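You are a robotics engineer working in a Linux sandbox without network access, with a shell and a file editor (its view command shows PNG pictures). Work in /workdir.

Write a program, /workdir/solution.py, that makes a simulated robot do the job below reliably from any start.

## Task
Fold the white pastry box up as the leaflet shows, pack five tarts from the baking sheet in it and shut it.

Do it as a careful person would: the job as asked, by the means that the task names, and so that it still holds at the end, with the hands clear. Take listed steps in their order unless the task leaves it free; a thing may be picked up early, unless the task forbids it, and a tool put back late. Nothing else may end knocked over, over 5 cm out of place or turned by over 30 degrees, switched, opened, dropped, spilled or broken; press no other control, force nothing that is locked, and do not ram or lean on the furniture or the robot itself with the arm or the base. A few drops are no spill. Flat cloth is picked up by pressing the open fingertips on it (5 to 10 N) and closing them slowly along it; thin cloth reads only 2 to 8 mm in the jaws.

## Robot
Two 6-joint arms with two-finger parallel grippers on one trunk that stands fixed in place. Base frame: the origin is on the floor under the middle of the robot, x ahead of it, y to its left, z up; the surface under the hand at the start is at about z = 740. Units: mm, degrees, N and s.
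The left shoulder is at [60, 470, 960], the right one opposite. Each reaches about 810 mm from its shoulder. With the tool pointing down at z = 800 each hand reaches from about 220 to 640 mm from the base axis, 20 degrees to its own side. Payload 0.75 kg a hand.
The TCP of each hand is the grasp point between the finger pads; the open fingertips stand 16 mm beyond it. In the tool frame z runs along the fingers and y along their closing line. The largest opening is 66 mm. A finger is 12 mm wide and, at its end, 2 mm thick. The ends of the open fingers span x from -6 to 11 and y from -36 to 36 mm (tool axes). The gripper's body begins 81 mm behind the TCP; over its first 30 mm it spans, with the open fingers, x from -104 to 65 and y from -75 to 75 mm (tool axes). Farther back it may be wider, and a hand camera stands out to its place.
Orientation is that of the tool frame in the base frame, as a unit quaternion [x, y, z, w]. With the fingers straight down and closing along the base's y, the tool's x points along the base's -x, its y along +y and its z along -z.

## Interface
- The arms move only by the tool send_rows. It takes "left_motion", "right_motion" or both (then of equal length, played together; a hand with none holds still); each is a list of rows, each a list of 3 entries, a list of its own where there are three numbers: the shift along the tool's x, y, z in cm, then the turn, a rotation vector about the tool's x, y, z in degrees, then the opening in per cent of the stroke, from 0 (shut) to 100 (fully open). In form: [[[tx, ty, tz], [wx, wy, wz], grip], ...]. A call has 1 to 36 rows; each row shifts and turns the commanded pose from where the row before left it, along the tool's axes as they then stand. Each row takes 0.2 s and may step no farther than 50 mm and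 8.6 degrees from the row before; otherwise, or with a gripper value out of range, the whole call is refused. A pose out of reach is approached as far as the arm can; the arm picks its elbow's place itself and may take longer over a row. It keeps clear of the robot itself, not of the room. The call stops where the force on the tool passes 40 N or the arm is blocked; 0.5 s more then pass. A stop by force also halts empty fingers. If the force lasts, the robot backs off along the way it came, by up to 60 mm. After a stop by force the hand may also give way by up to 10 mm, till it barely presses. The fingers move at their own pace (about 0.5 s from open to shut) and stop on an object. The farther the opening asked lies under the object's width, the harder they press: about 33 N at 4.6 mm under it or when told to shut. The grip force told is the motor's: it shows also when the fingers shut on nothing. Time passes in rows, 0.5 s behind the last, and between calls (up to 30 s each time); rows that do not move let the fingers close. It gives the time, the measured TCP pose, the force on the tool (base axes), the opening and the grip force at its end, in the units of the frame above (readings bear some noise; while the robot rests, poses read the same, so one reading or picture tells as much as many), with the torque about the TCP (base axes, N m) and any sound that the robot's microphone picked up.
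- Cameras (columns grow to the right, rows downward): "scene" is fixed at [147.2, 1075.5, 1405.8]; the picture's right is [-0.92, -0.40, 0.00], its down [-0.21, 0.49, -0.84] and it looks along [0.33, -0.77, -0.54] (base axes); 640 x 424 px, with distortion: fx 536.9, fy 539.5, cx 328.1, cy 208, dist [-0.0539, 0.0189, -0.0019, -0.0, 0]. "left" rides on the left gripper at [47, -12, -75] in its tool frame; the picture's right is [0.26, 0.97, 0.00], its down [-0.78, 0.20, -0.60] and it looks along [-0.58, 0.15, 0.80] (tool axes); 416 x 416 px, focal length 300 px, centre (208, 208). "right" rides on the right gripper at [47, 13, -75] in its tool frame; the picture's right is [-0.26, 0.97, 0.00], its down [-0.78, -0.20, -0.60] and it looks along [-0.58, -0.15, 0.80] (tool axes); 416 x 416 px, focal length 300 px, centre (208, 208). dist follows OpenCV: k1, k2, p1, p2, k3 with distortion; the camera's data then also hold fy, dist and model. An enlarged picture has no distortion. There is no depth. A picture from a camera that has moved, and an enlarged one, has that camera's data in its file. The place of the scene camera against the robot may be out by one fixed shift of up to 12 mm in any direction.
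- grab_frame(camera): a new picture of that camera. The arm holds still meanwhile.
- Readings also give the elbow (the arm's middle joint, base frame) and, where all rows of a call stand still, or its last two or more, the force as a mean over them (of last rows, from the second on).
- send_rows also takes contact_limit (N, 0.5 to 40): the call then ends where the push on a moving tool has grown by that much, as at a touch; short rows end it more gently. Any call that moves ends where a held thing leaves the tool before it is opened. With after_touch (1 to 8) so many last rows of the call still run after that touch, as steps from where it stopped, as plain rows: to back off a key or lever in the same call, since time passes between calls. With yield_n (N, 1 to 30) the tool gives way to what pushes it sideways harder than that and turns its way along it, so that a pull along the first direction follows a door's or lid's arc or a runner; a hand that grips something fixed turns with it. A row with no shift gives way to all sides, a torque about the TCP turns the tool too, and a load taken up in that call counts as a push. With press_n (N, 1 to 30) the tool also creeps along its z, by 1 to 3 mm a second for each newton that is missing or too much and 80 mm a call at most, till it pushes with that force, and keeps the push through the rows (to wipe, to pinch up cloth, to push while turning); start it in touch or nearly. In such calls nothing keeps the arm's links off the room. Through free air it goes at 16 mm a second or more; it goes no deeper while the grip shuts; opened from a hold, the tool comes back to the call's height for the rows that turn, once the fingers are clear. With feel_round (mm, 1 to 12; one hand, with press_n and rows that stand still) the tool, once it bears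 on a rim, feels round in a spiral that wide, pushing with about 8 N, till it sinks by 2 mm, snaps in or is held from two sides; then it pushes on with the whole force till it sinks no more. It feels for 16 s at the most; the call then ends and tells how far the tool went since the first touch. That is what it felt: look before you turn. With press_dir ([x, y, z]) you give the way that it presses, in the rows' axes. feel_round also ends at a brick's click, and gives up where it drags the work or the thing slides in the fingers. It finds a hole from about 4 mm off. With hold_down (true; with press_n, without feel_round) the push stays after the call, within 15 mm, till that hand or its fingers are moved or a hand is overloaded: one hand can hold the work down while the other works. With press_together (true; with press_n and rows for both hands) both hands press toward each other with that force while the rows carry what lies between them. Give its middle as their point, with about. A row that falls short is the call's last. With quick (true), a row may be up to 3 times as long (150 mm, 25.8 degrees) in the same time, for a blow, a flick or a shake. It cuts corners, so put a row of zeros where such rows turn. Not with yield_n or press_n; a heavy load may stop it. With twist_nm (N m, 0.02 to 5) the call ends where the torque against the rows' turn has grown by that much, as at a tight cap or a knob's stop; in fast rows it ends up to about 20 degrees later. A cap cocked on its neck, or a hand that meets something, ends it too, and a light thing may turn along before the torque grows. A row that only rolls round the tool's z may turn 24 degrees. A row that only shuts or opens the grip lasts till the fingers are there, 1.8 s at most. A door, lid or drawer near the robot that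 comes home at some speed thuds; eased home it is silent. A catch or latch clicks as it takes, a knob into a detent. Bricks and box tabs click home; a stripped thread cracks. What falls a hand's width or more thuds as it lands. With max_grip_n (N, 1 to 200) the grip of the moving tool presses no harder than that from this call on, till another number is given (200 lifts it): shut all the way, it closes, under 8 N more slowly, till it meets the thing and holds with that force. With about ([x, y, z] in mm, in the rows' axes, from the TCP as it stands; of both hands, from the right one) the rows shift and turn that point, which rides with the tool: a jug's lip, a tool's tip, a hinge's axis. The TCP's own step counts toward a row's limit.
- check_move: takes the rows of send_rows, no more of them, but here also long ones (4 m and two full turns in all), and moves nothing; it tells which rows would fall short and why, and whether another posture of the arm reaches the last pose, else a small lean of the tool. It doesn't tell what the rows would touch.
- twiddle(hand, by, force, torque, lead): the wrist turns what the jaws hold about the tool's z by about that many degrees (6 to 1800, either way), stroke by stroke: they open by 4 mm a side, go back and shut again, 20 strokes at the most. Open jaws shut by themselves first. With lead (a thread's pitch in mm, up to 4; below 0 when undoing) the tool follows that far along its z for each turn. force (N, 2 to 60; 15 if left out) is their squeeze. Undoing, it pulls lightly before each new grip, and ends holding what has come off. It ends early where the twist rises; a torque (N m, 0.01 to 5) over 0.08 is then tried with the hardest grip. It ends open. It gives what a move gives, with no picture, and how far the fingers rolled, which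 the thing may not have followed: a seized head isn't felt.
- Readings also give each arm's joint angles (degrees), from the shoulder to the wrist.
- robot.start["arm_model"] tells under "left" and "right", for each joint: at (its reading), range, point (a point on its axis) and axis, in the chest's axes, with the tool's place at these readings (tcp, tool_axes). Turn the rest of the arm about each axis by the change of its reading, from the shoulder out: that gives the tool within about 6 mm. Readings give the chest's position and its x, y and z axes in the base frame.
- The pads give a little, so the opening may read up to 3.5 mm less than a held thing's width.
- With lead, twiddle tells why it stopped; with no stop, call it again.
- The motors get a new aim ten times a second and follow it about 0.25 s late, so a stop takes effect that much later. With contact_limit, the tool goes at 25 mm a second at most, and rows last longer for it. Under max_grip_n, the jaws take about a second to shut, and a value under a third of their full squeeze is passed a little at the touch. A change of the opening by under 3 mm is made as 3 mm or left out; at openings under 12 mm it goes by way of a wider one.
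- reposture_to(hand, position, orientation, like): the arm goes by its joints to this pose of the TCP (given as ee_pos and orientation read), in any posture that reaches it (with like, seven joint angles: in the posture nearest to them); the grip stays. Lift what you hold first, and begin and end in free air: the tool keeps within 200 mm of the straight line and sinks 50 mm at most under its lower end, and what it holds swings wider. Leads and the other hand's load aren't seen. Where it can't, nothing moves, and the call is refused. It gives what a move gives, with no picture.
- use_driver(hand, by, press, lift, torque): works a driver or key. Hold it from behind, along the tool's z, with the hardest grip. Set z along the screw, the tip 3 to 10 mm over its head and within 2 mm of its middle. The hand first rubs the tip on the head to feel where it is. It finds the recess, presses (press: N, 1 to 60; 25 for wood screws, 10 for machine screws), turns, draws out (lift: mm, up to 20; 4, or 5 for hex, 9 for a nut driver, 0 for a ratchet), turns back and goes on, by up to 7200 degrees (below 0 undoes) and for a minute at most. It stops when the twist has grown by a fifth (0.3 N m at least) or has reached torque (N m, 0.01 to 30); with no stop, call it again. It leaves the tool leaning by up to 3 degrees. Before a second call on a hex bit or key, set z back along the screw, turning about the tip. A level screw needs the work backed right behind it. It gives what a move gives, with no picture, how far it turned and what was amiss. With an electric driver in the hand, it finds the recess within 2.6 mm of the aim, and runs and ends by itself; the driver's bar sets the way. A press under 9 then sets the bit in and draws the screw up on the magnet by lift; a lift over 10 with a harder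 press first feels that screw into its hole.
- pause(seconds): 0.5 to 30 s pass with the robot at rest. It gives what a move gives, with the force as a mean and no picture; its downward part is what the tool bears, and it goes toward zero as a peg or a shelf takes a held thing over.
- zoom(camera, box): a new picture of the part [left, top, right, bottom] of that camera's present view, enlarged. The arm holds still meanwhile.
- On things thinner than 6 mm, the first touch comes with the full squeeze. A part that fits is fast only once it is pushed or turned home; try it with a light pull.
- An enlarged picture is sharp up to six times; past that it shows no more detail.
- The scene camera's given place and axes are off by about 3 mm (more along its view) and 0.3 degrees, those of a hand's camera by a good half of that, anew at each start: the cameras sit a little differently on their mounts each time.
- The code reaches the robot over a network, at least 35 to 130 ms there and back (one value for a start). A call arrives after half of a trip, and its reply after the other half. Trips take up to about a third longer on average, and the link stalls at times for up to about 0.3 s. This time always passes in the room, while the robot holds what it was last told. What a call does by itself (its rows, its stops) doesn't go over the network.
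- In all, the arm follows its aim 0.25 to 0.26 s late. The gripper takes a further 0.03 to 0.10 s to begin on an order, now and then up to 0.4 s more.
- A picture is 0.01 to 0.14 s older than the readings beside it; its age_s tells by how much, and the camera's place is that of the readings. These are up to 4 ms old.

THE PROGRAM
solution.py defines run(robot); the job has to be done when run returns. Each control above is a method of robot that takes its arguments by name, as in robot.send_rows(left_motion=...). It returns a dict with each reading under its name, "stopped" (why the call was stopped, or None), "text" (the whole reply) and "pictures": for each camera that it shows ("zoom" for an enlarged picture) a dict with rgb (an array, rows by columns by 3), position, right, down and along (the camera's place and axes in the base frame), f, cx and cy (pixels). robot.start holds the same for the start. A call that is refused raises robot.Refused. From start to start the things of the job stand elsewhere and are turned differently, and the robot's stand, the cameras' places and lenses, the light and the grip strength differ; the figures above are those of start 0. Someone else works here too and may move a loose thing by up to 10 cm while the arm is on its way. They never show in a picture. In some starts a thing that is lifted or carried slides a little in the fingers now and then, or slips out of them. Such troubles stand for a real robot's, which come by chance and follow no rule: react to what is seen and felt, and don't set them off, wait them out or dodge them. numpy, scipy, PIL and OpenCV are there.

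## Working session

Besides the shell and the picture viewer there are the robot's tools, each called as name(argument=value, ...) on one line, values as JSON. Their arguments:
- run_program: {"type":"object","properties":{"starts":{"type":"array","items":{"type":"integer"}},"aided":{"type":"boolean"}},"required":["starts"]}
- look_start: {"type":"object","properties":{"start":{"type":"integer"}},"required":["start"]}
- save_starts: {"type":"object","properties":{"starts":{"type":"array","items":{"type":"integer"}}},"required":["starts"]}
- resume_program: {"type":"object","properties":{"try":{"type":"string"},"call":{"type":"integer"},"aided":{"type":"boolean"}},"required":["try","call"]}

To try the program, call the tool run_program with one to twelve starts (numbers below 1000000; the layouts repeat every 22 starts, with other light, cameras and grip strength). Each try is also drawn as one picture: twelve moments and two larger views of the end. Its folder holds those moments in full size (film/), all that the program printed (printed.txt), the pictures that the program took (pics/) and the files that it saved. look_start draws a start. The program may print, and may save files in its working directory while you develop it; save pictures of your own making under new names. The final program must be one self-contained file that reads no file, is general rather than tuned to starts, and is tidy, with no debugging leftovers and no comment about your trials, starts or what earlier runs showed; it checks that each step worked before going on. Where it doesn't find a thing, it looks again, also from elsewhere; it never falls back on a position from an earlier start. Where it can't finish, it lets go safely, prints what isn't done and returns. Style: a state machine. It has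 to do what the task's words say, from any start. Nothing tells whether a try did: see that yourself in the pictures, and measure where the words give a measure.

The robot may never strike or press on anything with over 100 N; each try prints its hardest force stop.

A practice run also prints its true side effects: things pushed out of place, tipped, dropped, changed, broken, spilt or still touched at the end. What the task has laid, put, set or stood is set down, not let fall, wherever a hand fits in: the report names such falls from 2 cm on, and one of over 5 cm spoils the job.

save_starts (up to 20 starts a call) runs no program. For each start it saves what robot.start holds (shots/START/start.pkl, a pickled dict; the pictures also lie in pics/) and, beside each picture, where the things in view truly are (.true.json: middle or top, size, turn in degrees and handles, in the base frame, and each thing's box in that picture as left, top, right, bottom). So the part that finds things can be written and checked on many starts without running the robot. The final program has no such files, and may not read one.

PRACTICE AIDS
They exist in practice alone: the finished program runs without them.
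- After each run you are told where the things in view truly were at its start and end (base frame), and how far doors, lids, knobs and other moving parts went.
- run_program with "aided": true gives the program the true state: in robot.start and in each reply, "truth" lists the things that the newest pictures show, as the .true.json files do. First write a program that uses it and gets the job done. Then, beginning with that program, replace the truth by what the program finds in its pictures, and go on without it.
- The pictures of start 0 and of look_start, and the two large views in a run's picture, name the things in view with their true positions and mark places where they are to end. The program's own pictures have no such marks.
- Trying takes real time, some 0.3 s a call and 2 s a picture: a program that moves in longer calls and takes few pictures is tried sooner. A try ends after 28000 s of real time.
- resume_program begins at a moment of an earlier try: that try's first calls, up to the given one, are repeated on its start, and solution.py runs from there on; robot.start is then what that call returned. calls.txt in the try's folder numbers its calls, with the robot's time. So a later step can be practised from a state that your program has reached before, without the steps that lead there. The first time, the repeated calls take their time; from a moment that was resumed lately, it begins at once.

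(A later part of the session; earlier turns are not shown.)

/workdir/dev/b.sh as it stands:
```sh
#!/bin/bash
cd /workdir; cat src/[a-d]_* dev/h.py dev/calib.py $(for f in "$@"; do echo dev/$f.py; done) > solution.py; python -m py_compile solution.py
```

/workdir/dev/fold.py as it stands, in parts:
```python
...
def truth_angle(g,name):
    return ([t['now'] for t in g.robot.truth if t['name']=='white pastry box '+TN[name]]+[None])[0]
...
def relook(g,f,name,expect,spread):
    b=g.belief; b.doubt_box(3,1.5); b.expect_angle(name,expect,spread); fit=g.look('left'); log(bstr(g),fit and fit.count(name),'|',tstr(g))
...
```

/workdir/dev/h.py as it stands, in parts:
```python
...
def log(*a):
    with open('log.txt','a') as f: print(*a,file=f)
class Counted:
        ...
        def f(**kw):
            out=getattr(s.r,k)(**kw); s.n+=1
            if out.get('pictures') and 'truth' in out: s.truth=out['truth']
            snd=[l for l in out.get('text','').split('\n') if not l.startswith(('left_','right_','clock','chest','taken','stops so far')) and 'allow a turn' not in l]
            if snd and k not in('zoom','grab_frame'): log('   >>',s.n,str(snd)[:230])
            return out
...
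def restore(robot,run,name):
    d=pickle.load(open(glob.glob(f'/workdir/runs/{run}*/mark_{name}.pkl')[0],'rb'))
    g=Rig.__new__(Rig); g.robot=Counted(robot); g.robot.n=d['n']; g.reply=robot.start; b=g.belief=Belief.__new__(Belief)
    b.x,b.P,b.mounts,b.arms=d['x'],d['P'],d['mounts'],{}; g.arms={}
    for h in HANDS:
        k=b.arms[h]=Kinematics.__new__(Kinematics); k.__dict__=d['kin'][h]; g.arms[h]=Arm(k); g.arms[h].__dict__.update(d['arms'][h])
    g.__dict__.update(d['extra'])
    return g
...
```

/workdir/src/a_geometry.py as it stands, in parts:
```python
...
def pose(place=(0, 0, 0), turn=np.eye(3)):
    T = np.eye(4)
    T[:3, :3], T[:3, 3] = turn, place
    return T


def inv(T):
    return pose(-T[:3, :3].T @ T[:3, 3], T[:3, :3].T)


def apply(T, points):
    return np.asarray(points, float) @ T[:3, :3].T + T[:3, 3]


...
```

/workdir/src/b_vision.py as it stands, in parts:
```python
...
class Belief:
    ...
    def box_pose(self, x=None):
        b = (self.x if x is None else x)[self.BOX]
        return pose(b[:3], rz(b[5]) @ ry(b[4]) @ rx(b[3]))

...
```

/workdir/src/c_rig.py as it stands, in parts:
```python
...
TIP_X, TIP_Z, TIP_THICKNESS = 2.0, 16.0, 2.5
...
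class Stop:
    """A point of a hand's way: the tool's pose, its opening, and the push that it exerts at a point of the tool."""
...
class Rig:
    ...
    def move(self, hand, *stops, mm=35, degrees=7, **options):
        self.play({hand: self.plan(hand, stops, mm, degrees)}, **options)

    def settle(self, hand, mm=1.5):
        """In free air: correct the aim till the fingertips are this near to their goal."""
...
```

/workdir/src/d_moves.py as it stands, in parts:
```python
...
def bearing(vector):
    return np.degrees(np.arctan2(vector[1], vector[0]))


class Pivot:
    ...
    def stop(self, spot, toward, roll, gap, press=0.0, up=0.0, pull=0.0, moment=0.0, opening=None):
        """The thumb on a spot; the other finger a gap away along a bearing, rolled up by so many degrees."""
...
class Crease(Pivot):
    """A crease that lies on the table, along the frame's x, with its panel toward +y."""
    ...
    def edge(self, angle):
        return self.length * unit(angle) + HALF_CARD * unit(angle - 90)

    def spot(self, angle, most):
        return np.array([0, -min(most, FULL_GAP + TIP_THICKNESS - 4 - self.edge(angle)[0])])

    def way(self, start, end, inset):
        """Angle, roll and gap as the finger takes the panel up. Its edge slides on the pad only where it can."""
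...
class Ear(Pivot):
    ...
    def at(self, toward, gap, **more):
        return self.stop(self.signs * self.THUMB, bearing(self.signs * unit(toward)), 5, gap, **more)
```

```bash
cd /workdir && cat > dev/e11.py <<'E'
def slow(g,name,flip,grip,pull,P=14,along=0,L=45,inc=2,n=4,phi0=-2.3):
    b=g.belief; f=Crease(b.box_pose(),name,along,L,flip); spot=f.spot(0,22); g0=f.way(0,10,-spot[1])[0][2]; O=g0-14
    def S(a,**k):
        r=f.edge(a)-(spot[1],1.5); return f.stop(spot,90,bearing(r)+(phi0+2.7)*(a<1),np.linalg.norm(r)-3.5,P,pull=pull,opening=O,moment=min(a,13)*30,**k)
    g.move('left',f.stop(spot,90,phi0,66,up=60),f.stop(spot,90,phi0,66,up=8),max_grip_n=200); g.settle('left')
    g.move('left',f.stop(spot,90,phi0,66),f.stop(spot,90,phi0,66,P),mm=4)
    g.move('left',*[f.stop(spot,90,phi0,g0-1,P,pull=1.5,opening=O)]*4,max_grip_n=7); o=[]
    def rec():
        T=inv(f.frame)@g.at('left'); gap=g.arms['left'].gap; g.robot.grab_frame(camera='left'); A=apply(T,(TIP_X,-flip*(gap/2+2.5),16)); B=apply(T,(TIP_X,flip*gap/2,16)); a=truth_angle(g,name)
        o.append(f'[{a} {gap:.1f} g{g.reply["left_grip_force"]:.0f} A{A[1]:.0f},{A[2]:.1f} B{np.degrees(np.arctan2(B[2]+1.5,B[1])):.0f}]'); return a
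    rec(); g.move('left',S(2),S(4)); rec(); g.move('left',S(4),S(4),max_grip_n=grip); rec()
    for a in np.arange(4+inc,33,inc):
        g.move('left',*[S(x) for x in np.linspace(a-inc,a,n+1)[1:]])
        if rec()<2: break
    log(name,f'g{grip} pull{pull} P{P}',*o)
    s=S(a); g.move('left',Stop(s.place,O),Stop(pose((0,0,4))@s.place,66),f.stop(spot,90,0,66,up=75),max_grip_n=200)
    relook(g,f,name,5,6)
def run(robot):
    g=restore(robot,'023_start2','cal')
    try:
        slow(g,'sideR',-1,14,3); slow(g,'sideL',1,11,0); slow(g,'wingL',1,16,3,P=17,along=190,L=36.7); slow(g,'wingR',-1,10,3,along=175,L=36.7)
    except Exception: log(traceback.format_exc()[-300:])
E
dev/b.sh fold e11; grep MARK runs/023_start2/log.txt
```

```text
MARK cal call 14 clock 18.5
```

resume_program(try="023_start2", call=14, aided=true)

```text
start 2: the program ran to its end; ended at 89 s after 81 calls; force stops 0; side effects: none; picture: runs/024_start2/film.png
truly, at the start (base frame, mm): white pastry box middle [387.0, 241.0, 741.0], turned -88.0 degrees; tart middle [484.0, -177.0, 753.0], turned -16.0 degrees; white pastry box inside top [388.0, 241.0, 743.0], turned -88.0 degrees; tart middle [478.0, -97.0, 753.0], turned -96.0 degrees; tart middle [401.0, -143.0, 753.0], turned -56.0 degrees; tart middle [396.0, -63.0, 753.0], turned -136.0 degrees; tart middle [473.0, -17.0, 753.0], turned -176.0 degrees; white pastry box front wall middle [290.0, 238.0, 741.0], turned to -0.0 degrees (shut 90.0, open 0.0); white pastry box wall top middle [264.0, 238.0, 741.0], turned to -0.0 degrees (shut 90.0, open 0.0); white pastry box right side middle [390.0, 120.0, 741.0], turned to 0.0 degrees (shut 90.0, open 0.0); white pastry box inner wall middle [239.0, 237.0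, 741.0], turned to 0.0 degrees (shut 90.0, open 0.0); white pastry box right front ear middle [291.0, 117.0, 741.0], turned to -0.0 degrees (shut 90.0, open 0.0); white pastry box back wall middle [483.0, 244.0, 741.0], turned to -0.0 degrees (shut 90.0, open 0.0); white pastry box left side middle [383.0, 363.0, 741.0], turned to 0.0 degrees (shut 90.0, open 0.0); white pastry box left front ear middle [284.0, 360.0, 741.0], turned to -0.0 degrees (shut 90.0, open 0.0); white pastry box right back ear middle [486.0, 123.0, 741.0], turned to 0.0 degrees (shut 90.0, open 0.0)
truly, at the end (base frame, mm): white pastry box middle [385.0, 248.0, 742.0], turned -91.0 degrees; tart middle [484.0, -177.0, 753.0], turned -16.0 degrees; white pastry box inside top [387.0, 248.0, 743.0], turned -91.0 degrees; tart middle [478.0, -97.0, 753.0], turned -96.0 degrees; tart middle [401.0, -143.0, 753.0], turned -56.0 degrees; tart middle [396.0, -63.0, 753.0], turned -136.0 degrees; tart middle [473.0, -17.0, 753.0], turned -176.0 degrees; white pastry box left lid wing middle [578.0, 358.0, 743.0], turned to 3.9 degrees (shut 90.0, open 0.0); white pastry box left back ear middle [483.0, 369.0, 742.0], turned to 0.2 degrees (shut 90.0, open 0.0); white pastry box lid middle [574.0, 246.0, 741.0], turned to 0.0 degrees (shut 90.0, open 0.0); white pastry box lid flap middle [661.0, 245.0, 742.0], turned to 0.2 degrees (shut 90.0, open 0.0); white pastry box back wall middle [482.0, 247.0, 742.0], turned to -0.0 degrees (shut 90.0, open 0.0); white pastry box left side middle [387.0, 370.0, 742.0], turned to 0.1 degrees (shut 90.0, open 0.0); white pastry box right lid wing middle [575.0, 135.0, 742.0], turned to 0.2 degrees (shut 90.0, open 0.0); leaflet middle [717.0, 590.0,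 873.0], turned -90.0 degrees; white pastry box right back ear middle [480.0, 126.0, 742.0], turned to 0.0 degrees (shut 90.0, open 0.0)
truly, parts that move: white pastry box front wall turns from 90 (shut) to 0 (open) degrees: -0 at the start, -0 to 0.1 on the way, 0.1 at the end; white pastry box wall top turns from 90 (shut) to 0 (open) degrees: -0 at the start, -0 to -0 on the way, -0 at the end; white pastry box right side turns from 90 (shut) to 0 (open) degrees: 0 at the start, 0 to 5.1 on the way, 0.5 at the end; white pastry box inner wall turns from 90 (shut) to 0 (open) degrees: 0 at the start, 0 to 0 on the way, -0 at the end; white pastry box right front ear turns from 90 (shut) to 0 (open) degrees: -0 at the start, -0 to -0 on the way, 0 at the end; white pastry box back wall turns from 90 (shut) to 0 (open) degrees: -0 at the start, -0.1 to 0.1 on the way, -0 at the end; white pastry box left side turns from 90 (shut) to 0 (open) degrees: 0 at the start, 0 to 12.4 on the way, 0.1 at the end; white pastry box left front ear turns from 90 (shut) to 0 (open) degrees: -0 at the start, -0 to -0 on the way, 0 at the end
```

```bash
cd /workdir && cut -c1-700 runs/024*/log.txt
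```

```text
sideR g14 pull3 P14 [0.6 56.7 g4 A-17,0.8 B0] [3.1 54.2 g5 A-18,0.9 B3] [1.8 48.7 g4 A-16,0.8 B4] [3.4 48.7 g4 A-16,0.9 B6] [5.1 48.7 g4 A-16,0.5 B8] [0.5 47.2 g0 A-17,0.7 B10]
box[382.2 245.4   0.5] sideR=1 27 | box[387.0, 252.0, 741.0],1.0,tilt0
sideL g11 pull0 P14 [0.0 60.3 g9 A-18,1.2 B0] [3.3 60.3 g9 A-18,0.9 B4] [3.4 60.3 g9 A-18,0.9 B4] [5.5 60.3 g9 A-18,0.8 B6] [7.2 60.1 g10 A-18,0.7 B7] [9.1 60.1 g9 A-18,0.8 B9] [11.1 59.8 g9 A-18,0.7 B11] [12.4 59.6 g10 A-18,0.9 B13] [0.1 47.9 g0 A-15,1.0 B17]
box[385.  244.3   0.1] sideL=2 sideR=1 32 | box[387.0, 251.0, 741.0],0.0,tilt0
wingL g16 pull3 P17 [0.3 53.5 g9 A-23,1.4 B2] [2.4 53.5 g8 A-23,1.3 B4] [2.8 53.3 g16 A-23,1.2 B4] [4.1 53.3 g16 A-23,1.3 B6] [6.1 53.1 g16 A-23,1.2 B8] [8.1 53.1 g15 A-23,1.3 B10] [9.6 52.9 g14 A-23,1.0 B12] [11.3 52.7 g14 A-23,1.0 B14] [13.1 52.5 g14 A-23,0.8 B16] [14.7 52.5 g17 A-24,0.9 B18] [15.9 52.3 g16 A-23,0.9 B19] [17.8 52.1 g15 A-23,1.0 B21] [3.9 46.4 g0 A-23,1.1 B25] [3.9 41.4 g0 A-23,1.0 B30] [3.9 41.2 g0 A-23,1.1 B32] [3.9 41.2 g0 A-23,1.0 B34] [3.9 41.2 g0 A-23,0.9 B36]
box[383.6 242.4  -0.8] sideL=2 sideR=1 wingL=2 31 | box[385.0, 248.0, 742.0],-1.0,tilt0 left lid wing=4
.play({hand: self.plan(hand, stops, mm, degrees)}, **options)
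                     ~~~~~~~~~^^^^^^^^^^^^^^^^^^^^^^^^^^
  File "solution.py", line 590, in plan
    raise Trouble(f'the {hand} hand does not reach {step[:3, 3].round()}')
<run_path>.Trouble: the left hand does not reach [559. 131. 818.]
```

```bash
cd /workdir; ls; wc -l src/* dev/*.py
```

```text
__pycache__
dev
pics
runs
shots
solution.py
src
start0
  231 src/a_geometry.py
  261 src/b_vision.py
  157 src/c_rig.py
   77 src/d_moves.py
   18 dev/a1.py
   16 dev/a2.py
   31 dev/a3.py
   14 dev/a4.py
   13 dev/a5.py
   11 dev/a6.py
   27 dev/a7.py
   17 dev/calib.py
   12 dev/dry.py
   24 dev/e1.py
    8 dev/e10.py
   22 dev/e11.py
   22 dev/e2.py
   35 dev/e3.py
   23 dev/e4.py
   19 dev/e5.py
   11 dev/e6.py
   25 dev/e7.py
   16 dev/e8.py
   26 dev/e9.py
   42 dev/fold.py
   16 dev/geo.py
   68 dev/h.py
   71 dev/k0.py
   11 dev/lay.py
   20 dev/lay2.py
   20 dev/mont.py
   11 dev/sheet.py
   15 dev/stitch.py
   20 dev/top.py
  126 dev/v0.py
 1536 total
```

```bash
cd /workdir; cat src/a_geometry.py src/c_rig.py src/d_moves.py
```

```text
"""Fold the pastry box, pack five tarts in it and shut it.

Lengths are in mm and crease angles in degrees. The box frame lies in the middle of the floor panel:
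u points to the lid, v to the left, w up.
"""
import cv2
import numpy as np
from scipy.spatial.transform import Rotation

TABLE = 740.0
HANDS = ('left', 'right')


# ---------------------------------------------------------------- geometry

def rot(vector):
    return Rotation.from_rotvec(vector).as_matrix()


def rotvec(matrix):
    return Rotation.from_matrix(matrix).as_rotvec()


def rx(degrees):
    return rot([np.radians(degrees), 0, 0])


def ry(degrees):
    return rot([0, np.radians(degrees), 0])


def rz(degrees):
    return rot([0, 0, np.radians(degrees)])


def pose(place=(0, 0, 0), turn=np.eye(3)):
    T = np.eye(4)
    T[:3, :3], T[:3, 3] = turn, place
    return T


def inv(T):
    return pose(-T[:3, :3].T @ T[:3, 3], T[:3, :3].T)


def apply(T, points):
    return np.asarray(points, float) @ T[:3, :3].T + T[:3, 3]


def from_twist(x):
    return pose(x[:3], rot(x[3:6]))


def to_twist(T):
    return np.r_[T[:3, 3], rotvec(T[:3, :3])]


def from_axes(place, x, y, z):
    return pose(place, Rotation.from_matrix(np.array([x, y, z], float).T).as_matrix())


def tool(yaw=0, lean=0, toward=0):
    """Fingers down and turned by yaw, then leaning so that they point toward the given bearing."""
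    return rz(toward) @ ry(-lean) @ rz(yaw - toward) @ np.diag([-1.0, 1, -1])


def between(A, B, mm, degrees, least=1):
    """Even steps from pose A (left out) to pose B."""
    shift, turn = B[:3, 3] - A[:3, 3], rotvec(A[:3, :3].T @ B[:3, :3])
    n = int(np.ceil(max(1, least, np.linalg.norm(shift) / mm, np.degrees(np.linalg.norm(turn)) / degrees)))
    return [pose(A[:3, 3] + shift * k / n, A[:3, :3] @ rot(turn * k / n)) for k in range(1, n + 1)]


class Kinematics:
    """One arm's joints, as its motors read them."""
    JOINTS = [0, 1, 3, 4, 5, 6]

    def __init__(self, model, chest):
        self.home = np.radians(model['at'])[self.JOINTS]
        self.limits = np.radians(model['range'])[self.JOINTS]
        self.points = np.array(model['point'])[self.JOINTS] + chest
        axes = np.array(model['axis'])[self.JOINTS]
        self.axes = axes / np.linalg.norm(axes, axis=1)[:, None]
        self.tcp = from_axes(np.array(model['tcp']) + chest, *model['tool_axes'])

    def chain(self, q):
        """The tool's pose, with each joint's place and axis."""
        T, points, axes = np.eye(4), [], []
        for point, axis, R in zip(self.points, self.axes, rot(self.axes * (q - self.home)[:, None])):
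            points.append(apply(T, point))
            axes.append(T[:3, :3] @ axis)
            T = T @ pose(point - R @ point, R)
        return T @ self.tcp, np.array(points), np.array(axes)

    def forward(self, q):
        return self.chain(q)[0]

    def jacobian(self, q):
        T, points, axes = self.chain(q)
        return T, np.vstack([np.cross(axes, T[:3, 3] - points).T, axes.T])

    def inverse(self, goal, q):
        """The joint angles nearest to q that reach the goal, and by how much they miss it."""
        weight = np.array([1, 1, 1, 200, 200, 200.0])
        for _ in range(30):
            T, J = self.jacobian(q)
            miss = np.r_[goal[:3, 3] - T[:3, 3], rotvec(goal[:3, :3] @ T[:3, :3].T)] * weight
            if np.linalg.norm(miss) < 0.03:
                break
            J = J * weight[:, None]
            step = np.linalg.solve(J.T @ J + 25 * np.eye(6), J.T @ miss)
            q = np.clip(q + step * min(1, 0.4 / np.abs(step).max()), *self.limits.T)
        return q, np.linalg.norm(miss)


# ---------------------------------------------------------------- the blank

def mirrored(outline):
    return [(u, -v) for u, v in outline[::-1]]


def whole(half):
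    return half + mirrored(half)


HALF_CARD = 1.5
SIDE = [(71, 99), (71, 144), (-71, 144), (-71, 99)]
FRONT_EAR = [(-71, 102.3), (-71, 142.4), (-109.5, 142.4), (-129.3, 132.4), (-129.3, 102.3)]
BACK_EAR = [(71, 142.4), (71, 102.3), (123.5, 102.3), (123.5, 132.4), (103.5, 142.4)]
WING = [(250.2, 94.5), (236.4, 131.2), (166.7, 131.2), (152, 124), (140.5, 116.5), (132.4, 109), (127.5, 101),
        (125.7, 94.5)]
INNER = [(-126, 96.5), (-168.8, 93.7), (-168.8, 71.5), (-171.8, 70), (-171.8, 38.7), (-168.8, 37)]
SLOT = [(-69.5, 36.3), (-69.5, 72.8), (-65, 72.8), (-65, 36.3)]
# name: the panel it hangs on, a point of its crease, the crease's axis, its outline in the flat blank
PANELS = {
    'floor': (None, (0, 0), (1, 0), whole([(74, 99), (-74, 99)])),
    'sideL': ('floor', (0, 99), (1, 0), SIDE),
    'sideR': ('floor', (0, -99), (-1, 0), mirrored(SIDE)),
    'earFL': ('sideL', (-71, 0), (0, 1), FRONT_EAR),
    'earFR': ('sideR', (-71, 0), (0, 1), mirrored(FRONT_EAR)),
    'earBL': ('sideL', (71, 0), (0, -1), BACK_EAR),
    'earBR': ('sideR', (71, 0), (0, -1), mirrored(BACK_EAR)),
    'front': ('floor', (-74, 0), (0, 1), whole([(-74, 100.5), (-119, 100.5)])),
    'top': ('front', (-119, 0), (0, 1), whole([(-119, 96.5), (-126, 96.5)])),
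    'inner': ('top', (-126, 0), (0, 1), whole(INNER)),
    'back': ('floor', (74, 0), (0, -1), whole([(119.5, 99.2), (74, 99.2)])),
    'lid': ('back', (119.5, 0), (0, -1), whole([(257, 94.5), (119.5, 94.5)])),
    'flap': ('lid', (257, 0), (0, -1), whole([(294.2, 77.6), (257, 89)])),
    'wingL': ('lid', (0, 94.5), (1, 0), WING),
    'wingR': ('lid', (0, -94.5), (-1, 0), mirrored(WING)),
}
INDEX = {name: i for i, name in enumerate(PANELS)}
PARENT = [INDEX.get(panel[0], -1) for panel in PANELS.values()]
PIVOTS = np.array([panel[1] + (0,) for panel in PANELS.values()], float)
AXES = np.array([panel[2] + (0,) for panel in PANELS.values()], float)
MASK_ORIGIN = (180, 150)


def blank_tables():
    """Which creases carry each panel, each panel's mask, and samples of all outlines.

    A sample holds its panel, its place, its tangent, its outward normal and the panel across a crease (or -1).
    """
    carried = np.zeros((len(PANELS), len(PANELS)), bool)
    masks = np.zeros((len(PANELS), 300, 480), np.uint8)
    for i, panel in enumerate(PANELS.values()):
        cv2.fillPoly(masks[i], [np.int32((np.array(panel[3]) + MASK_ORIGIN) * 16)], 1, shift=4)
        if i:
            carried[i] = carried[PARENT[i]]
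            carried[i, i] = True
    samples = []
    for i, panel in enumerate(PANELS.values()):
        joined = [j for j in range(len(PANELS)) if PARENT[j] == i or PARENT[i] == j]
        for loop in [panel[3]] + ([] if i else [SLOT, mirrored(SLOT)]):
            for a, b in zip(np.array(loop, float), np.roll(loop, -1, 0)):
                length = np.linalg.norm(b - a)
                tangent, count = (b - a) / length, int(length / 4)
                outward = np.array([tangent[1], -tangent[0]])
                for k in range(count):
                    place = a + (b - a) * (k + 0.5) / count
                    col, row = np.round(place + 1.2 * outward + MASK_ORIGIN).astype(int)
                    across = [j for j in joined if masks[j, row, col]] + [-1]
                    samples.append([i, *place, *tangent, *outward, across[0]])
    return carried, masks, np.array(samples)


CARRIED, MASKS, SAMPLES = blank_tables()


def panel_frames(angles):
    """Each panel's move from the flat blank to its folded place, in the box frame."""
    turns = rot(AXES * np.radians(angles)[:, None])
    frames = [np.eye(4)]
    for i in range(1, len(PANELS)):
        frames.append(frames[PARENT[i]] @ pose(PIVOTS[i] - turns[i] @ PIVOTS[i], turns[i]))
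    return np.array(frames)


def hidden(frames, eye, points, owners):
    """Which points some panel other than their own hides from the eye."""
    result = np.zeros(len(points), bool)
    for i, frame in enumerate(frames):
        local, e = apply(inv(frame), points), apply(inv(frame), eye)
        for w in (-1.2, 1.2):
            t = (w - local[:, 2]) / (e[2] - local[:, 2] + 1e-9)
            hit = local[:, :2] + t[:, None] * (e[:2] - local[:, :2]) + MASK_ORIGIN
            near = (t > 0.006) & (t < 1) & (owners != i) & (hit > 0).all(1) & (hit < (479, 299)).all(1)
            col, row = np.round(hit[near]).astype(int).T
            result[near] |= MASKS[i, row, col] > 0
    return result


def visible_edges(angles, eye):
    """Outline samples that the eye sees: panel, place, tangent, outward normal, and whether the edge is cut."""
    frames = panel_frames(angles)
    panel, across = SAMPLES[:, 0].astype(int), SAMPLES[:, 7].astype(int)
    height = np.einsum('ki,ki->k', frames[:, :3, 2], eye - frames[:, :3, 3])
    face = np.sign(height)
    crease, bend = across >= 0, angles[np.maximum(panel, across)]
    shared = crease & (face[panel] == face[across])
    inset = shared * face[panel] * HALF_CARD * np.tan(np.radians(np.clip(bend, -90, 90)) / 2)
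    flat = np.c_[SAMPLES[:, 1:3] - SAMPLES[:, 5:7] * inset[:, None], face[panel] * HALF_CARD]
    R = frames[panel, :3, :3]
    points = np.einsum('nij,nj->ni', R, flat) + frames[panel, :3, 3]
    keep = ~crease | ((np.abs(bend) > 35) & (~shared | (panel > across)))
    keep &= np.abs(height[panel]) > 0.1 * np.linalg.norm(eye - points, axis=1)
    keep[keep] = ~hidden(frames, eye, points[keep], panel[keep])
    tangent = np.einsum('nij,nj->ni', R[:, :, :2], SAMPLES[:, 3:5])
    outward = np.einsum('nij,nj->ni', R[:, :, :2], SAMPLES[:, 5:7])
    return panel[keep], points[keep], tangent[keep], outward[keep], ~crease[keep]


# ---------------------------------------------------------------- moving and looking

FULL_GAP = 66.0
TIP_X, TIP_Z, TIP_THICKNESS = 2.0, 16.0, 2.5


class Trouble(Exception):
    """A step cannot go on as planned."""


class Arm:
    """What one arm was last told, and where its motors stand.

    The joints are soft: each lags by a sag and by a drag against its last motion, and both grow with the lever
    that the hand's weight has on it.
    """
    SAG, SAG_PER_MM = np.radians([-0.05, 0.65, -0.23, 0.05, 0, -0.1]), np.radians([0, 39, 5, 50, 41, 0]) / 1e4
    DRAG, DRAG_PER_MM = np.radians([0.13, -0.16, 0.06, 0.17, 0.17, 0.13]), np.radians([0, 22, 13, 0, 0, 0]) / 1e4
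    STIFFNESS = 1000 * np.array([45, 265, 227, 15, 37, 15.0])

    def __init__(self, kinematics):
        self.kinematics, self.q = kinematics, kinematics.home.copy()
        self.opening = self.gap = FULL_GAP
        self.restart(kinematics.tcp)

    def restart(self, aim):
        self.aim, self.goal, self.led = aim, self.q, self.q
        self.slack, self.trim, self.wrench = np.zeros(6), np.zeros(6), np.zeros(6)

    def row_to(self, q, wrench, opening):
        """The row that brings the joints to q while the tool exerts this force and moment."""
        T, J = self.kinematics.jacobian(q)
        lever = J.T @ np.r_[0, 0, 1, np.cross(-100 * T[:3, 2], (0, 0, 1))]
        self.trim = self.trim * np.exp(-np.abs(q - self.goal).max() / 1.5)
        led = q + J.T @ wrench / self.STIFFNESS + self.trim
        self.slack = np.clip(self.slack + (led - self.led) / np.radians(0.12), -1, 1)
        drag = np.maximum(self.DRAG + self.DRAG_PER_MM * np.abs(lever), 0)
        aim = self.kinematics.forward(led + self.SAG + self.SAG_PER_MM * lever + self.slack * drag)
        step = to_twist(inv(self.aim) @ aim)
        step /= max(1, np.linalg.norm(step[:3]) / 49, np.degrees(np.linalg.norm(step[3:])) / 8.5)
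        self.goal, self.led, self.aim, self.wrench, self.opening = q, led, self.aim @ from_twist(step), wrench, opening
        return [(step[:3] / 10).tolist(), np.degrees(step[3:]).tolist(), float(100 * opening / FULL_GAP)]


class Stop:
    """A point of a hand's way: the tool's pose, its opening, and the push that it exerts at a point of the tool."""

    def __init__(self, place, opening=None, push=(0, 0, 0), at=(TIP_X, 0, TIP_Z), moment=(0, 0, 0)):
        self.place, self.opening = place, opening
        self.wrench = np.r_[push, np.cross(place[:3, :3] @ at, push) + moment]


class Rig:
    """The robot, moved in true poses: the belief's calibration turns them into the motors' terms."""

    def __init__(self, robot):
        self.robot, self.belief = robot, Belief(robot.start)
        self.arms = {hand: Arm(self.belief.arms[hand]) for hand in HANDS}
        self.reply = robot.start

    def told(self, hand):
        return pose(self.reply[hand + '_ee_pos'], Rotation.from_quat(self.reply[hand + '_orientation']).as_matrix())

    def read(self, reply):
        self.reply = reply
        for hand, arm in self.arms.items():
            near = np.radians(reply[hand + '_joint angles'])[Kinematics.JOINTS]
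            arm.q, arm.gap = arm.kinematics.inverse(self.told(hand), near)[0], reply[hand + '_finger_gap']

    def at(self, hand):
        return self.belief.tool_pose(hand, self.arms[hand].q)

    def bound_for(self, hand):
        return self.belief.tool_pose(hand, self.arms[hand].goal)

    def swing(self, hand, place):
        """Go through free air by the joints. This also fixes the commanded pose, which rows only add to."""
        arm = self.arms[hand]
        q, miss = self.belief.joints_for(hand, place, arm.kinematics.home)
        aim = arm.kinematics.forward(q)
        self.read(self.robot.reposture_to(hand=hand, position=aim[:3, 3].tolist(),
                                          orientation=Rotation.from_matrix(aim[:3, :3]).as_quat().tolist(),
                                          like=np.insert(np.degrees(q), 2, 0).tolist()))
        arm.restart(aim)

    def plan(self, hand, stops, mm=35, degrees=7):
        """Joint angles, wrench and opening for each row of the way through these stops."""
        arm = self.arms[hand]
        rows, q, place, wrench, opening = [], arm.goal, self.bound_for(hand), arm.wrench, arm.opening
        for stop in stops:
            stop = stop if isinstance(stop, Stop) else Stop(stop)
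            change, widen = stop.wrench - wrench, 0 if stop.opening is None else stop.opening - opening
            steps = between(place, stop.place, mm, degrees, np.linalg.norm(change[:3]) / 3)
            for k, step in enumerate(steps, 1):
                q, miss = self.belief.joints_for(hand, step, q)
                if miss > 2:
                    raise Trouble(f'the {hand} hand does not reach {step[:3, 3].round()}')
                rows.append((q, wrench + change * k / len(steps), opening + widen * k / len(steps)))
            place, wrench, opening = stop.place, stop.wrench, opening + widen
        return rows

    def play(self, plans, **options):
        """Play the hands' plans together; a shorter one waits at its end."""
        length = max(map(len, plans.values()))
        for first in range(0, length, 36):
            motions = {hand + '_motion': [self.arms[hand].row_to(*rows[min(k, len(rows) - 1)])
                                          for k in range(first, min(first + 36, length))]
                       for hand, rows in plans.items()}
            self.read(self.robot.send_rows(**motions, **options))
            if self.reply['stopped']:
                for hand in plans:
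                    self.arms[hand].restart(self.told(hand))
                raise Trouble(f"a move was stopped: {self.reply['stopped']}")

    def move(self, hand, *stops, mm=35, degrees=7, **options):
        self.play({hand: self.plan(hand, stops, mm, degrees)}, **options)

    def settle(self, hand, mm=1.5):
        """In free air: correct the aim till the fingertips are this near to their goal."""
        arm = self.arms[hand]
        for _ in range(3):
            tip = (TIP_X, 0, TIP_Z)
            if np.linalg.norm(apply(self.at(hand), tip) - apply(self.bound_for(hand), tip)) < mm:
                return
            arm.trim = arm.trim + 0.7 * np.clip(arm.goal - arm.q, -0.03, 0.03)
            self.grip(hand, arm.opening)

    def grip(self, hand, opening, **options):
        arm = self.arms[hand]
        self.play({hand: [(arm.goal, arm.wrench, opening)]}, **options)

    def wait(self, seconds):
        self.read(self.robot.pause(seconds=seconds))

    def view(self, camera):
        view = View(camera, self.robot.grab_frame(camera=camera)['pictures'][camera])
        if camera not in HANDS:
            return view, None
        arm = self.arms[camera]
        return view, arm.kinematics.inverse(view.told @ inv(self.belief.mounts[camera]), arm.q)[0]

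    def look(self, camera):
        """Take a picture and learn from it. Gives the fit, or None where the box was not made out."""
        view, q = self.view(camera)
        fit = self.belief.measure(view, q)
        if fit is None or fit.matched.sum() < max(25, 0.3 * len(fit.matched)):
            return None
        self.belief.absorb(view, q, fit)
        return fit

    def viewpoint(self, hand, turn, target, distance):
        """The tool pose from which the hand's camera has the target over the fingertips."""
        mount = self.belief.mounts[hand]
        ray = mount[:3, :3] @ np.array([0, -0.2, 1])
        return pose(target - turn @ (mount[:3, 3] + distance * ray / np.linalg.norm(ray)), turn)



# ---------------------------------------------------------------- ways for the hand

def unit(degrees):
    return np.array([np.cos(np.radians(degrees)), np.sin(np.radians(degrees))])


def bearing(vector):
    return np.degrees(np.arctan2(vector[1], vector[0]))


class Pivot:
    """One finger, the thumb, holds the blank down while the hand turns about it and the other finger works.

    The frame's z is up and its origin lies in the card's middle plane. The flip tells which finger is the thumb.
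    """

    def __init__(self, frame, flip, cant=0.0):
        self.frame, self.flip, self.cant = frame, flip, cant

    def stop(self, spot, toward, roll, gap, press=0.0, up=0.0, pull=0.0, moment=0.0, opening=None):
        """The thumb on a spot; the other finger a gap away along a bearing, rolled up by so many degrees."""
        turn = rz(toward - 90) @ rx(roll) @ tool(90 - 90 * self.flip) @ ry(self.cant)
        thumb = np.array([TIP_X, -self.flip * (gap / 2 + TIP_THICKNESS), TIP_Z])
        place = self.frame @ pose(np.r_[spot, HALF_CARD + up] - turn @ thumb, turn)
        axes = self.frame[:3, :3] @ rz(toward - 90)
        return Stop(place, gap if opening is None else opening, axes @ (0, -pull, -press), thumb, moment * axes[:, 0])


class Crease(Pivot):
    """A crease that lies on the table, along the frame's x, with its panel toward +y."""
    PRESS, MOST_ROLL, SLIDING_ROLL, SLIDING_ANGLE = 14, 54, 36, 52

    def __init__(self, box, name, along, length, flip, shift=0.0):
        i = INDEX[name]
        outward = np.cross((0, 0, 1), AXES[i])
        origin = PIVOTS[i] + along * np.abs(AXES[i]) + shift * outward
        super().__init__(box @ from_axes(origin, AXES[i], outward, (0, 0, 1)), flip)
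        self.length = length

    def edge(self, angle):
        return self.length * unit(angle) + HALF_CARD * unit(angle - 90)

    def spot(self, angle, most):
        return np.array([0, -min(most, FULL_GAP + TIP_THICKNESS - 4 - self.edge(angle)[0])])

    def way(self, start, end, inset):
        """Angle, roll and gap as the finger takes the panel up. Its edge slides on the pad only where it can."""
        thumb = np.array([-inset, HALF_CARD])
        depth, sliding, way = max(self.edge(start)[1] - HALF_CARD, 0.5), False, []
        for angle in np.linspace(start, end, int((end - start) / 6) + 2):
            reach = self.edge(angle) - thumb
            if not sliding:
                roll = bearing(reach) - np.degrees(np.arcsin(min(1, depth / np.linalg.norm(reach))))
                if roll > self.MOST_ROLL:
                    break
                sliding = roll > self.SLIDING_ROLL and angle - roll > self.SLIDING_ANGLE
            if angle - roll < 90:
                span = reach @ unit(roll)
            else:
                span = (HALF_CARD - thumb @ unit(angle - 90)) / (unit(roll) @ unit(angle - 90))
            way.append((angle, roll, span - TIP_THICKNESS))
        return way


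class Ear(Pivot):
    """An ear on a standing side. The thumb stands on the floor and backs the side while the finger sweeps the ear."""
    THUMB = (-30, 20)
    SWEEP = ((-47, 66), (-20, 61), (0, 50), (20, 35), (40, 17), (55, 3))

    def __init__(self, box, name, flip):
        self.signs = np.array([1 if name[3] == 'B' else -1, -1 if name[4] == 'L' else 1])
        super().__init__(box @ pose((71 * self.signs[0], -99 * self.signs[1], 0)), flip, -6.5)

    def at(self, toward, gap, **more):
        return self.stop(self.signs * self.THUMB, bearing(self.signs * unit(toward)), 5, gap, **more)
```

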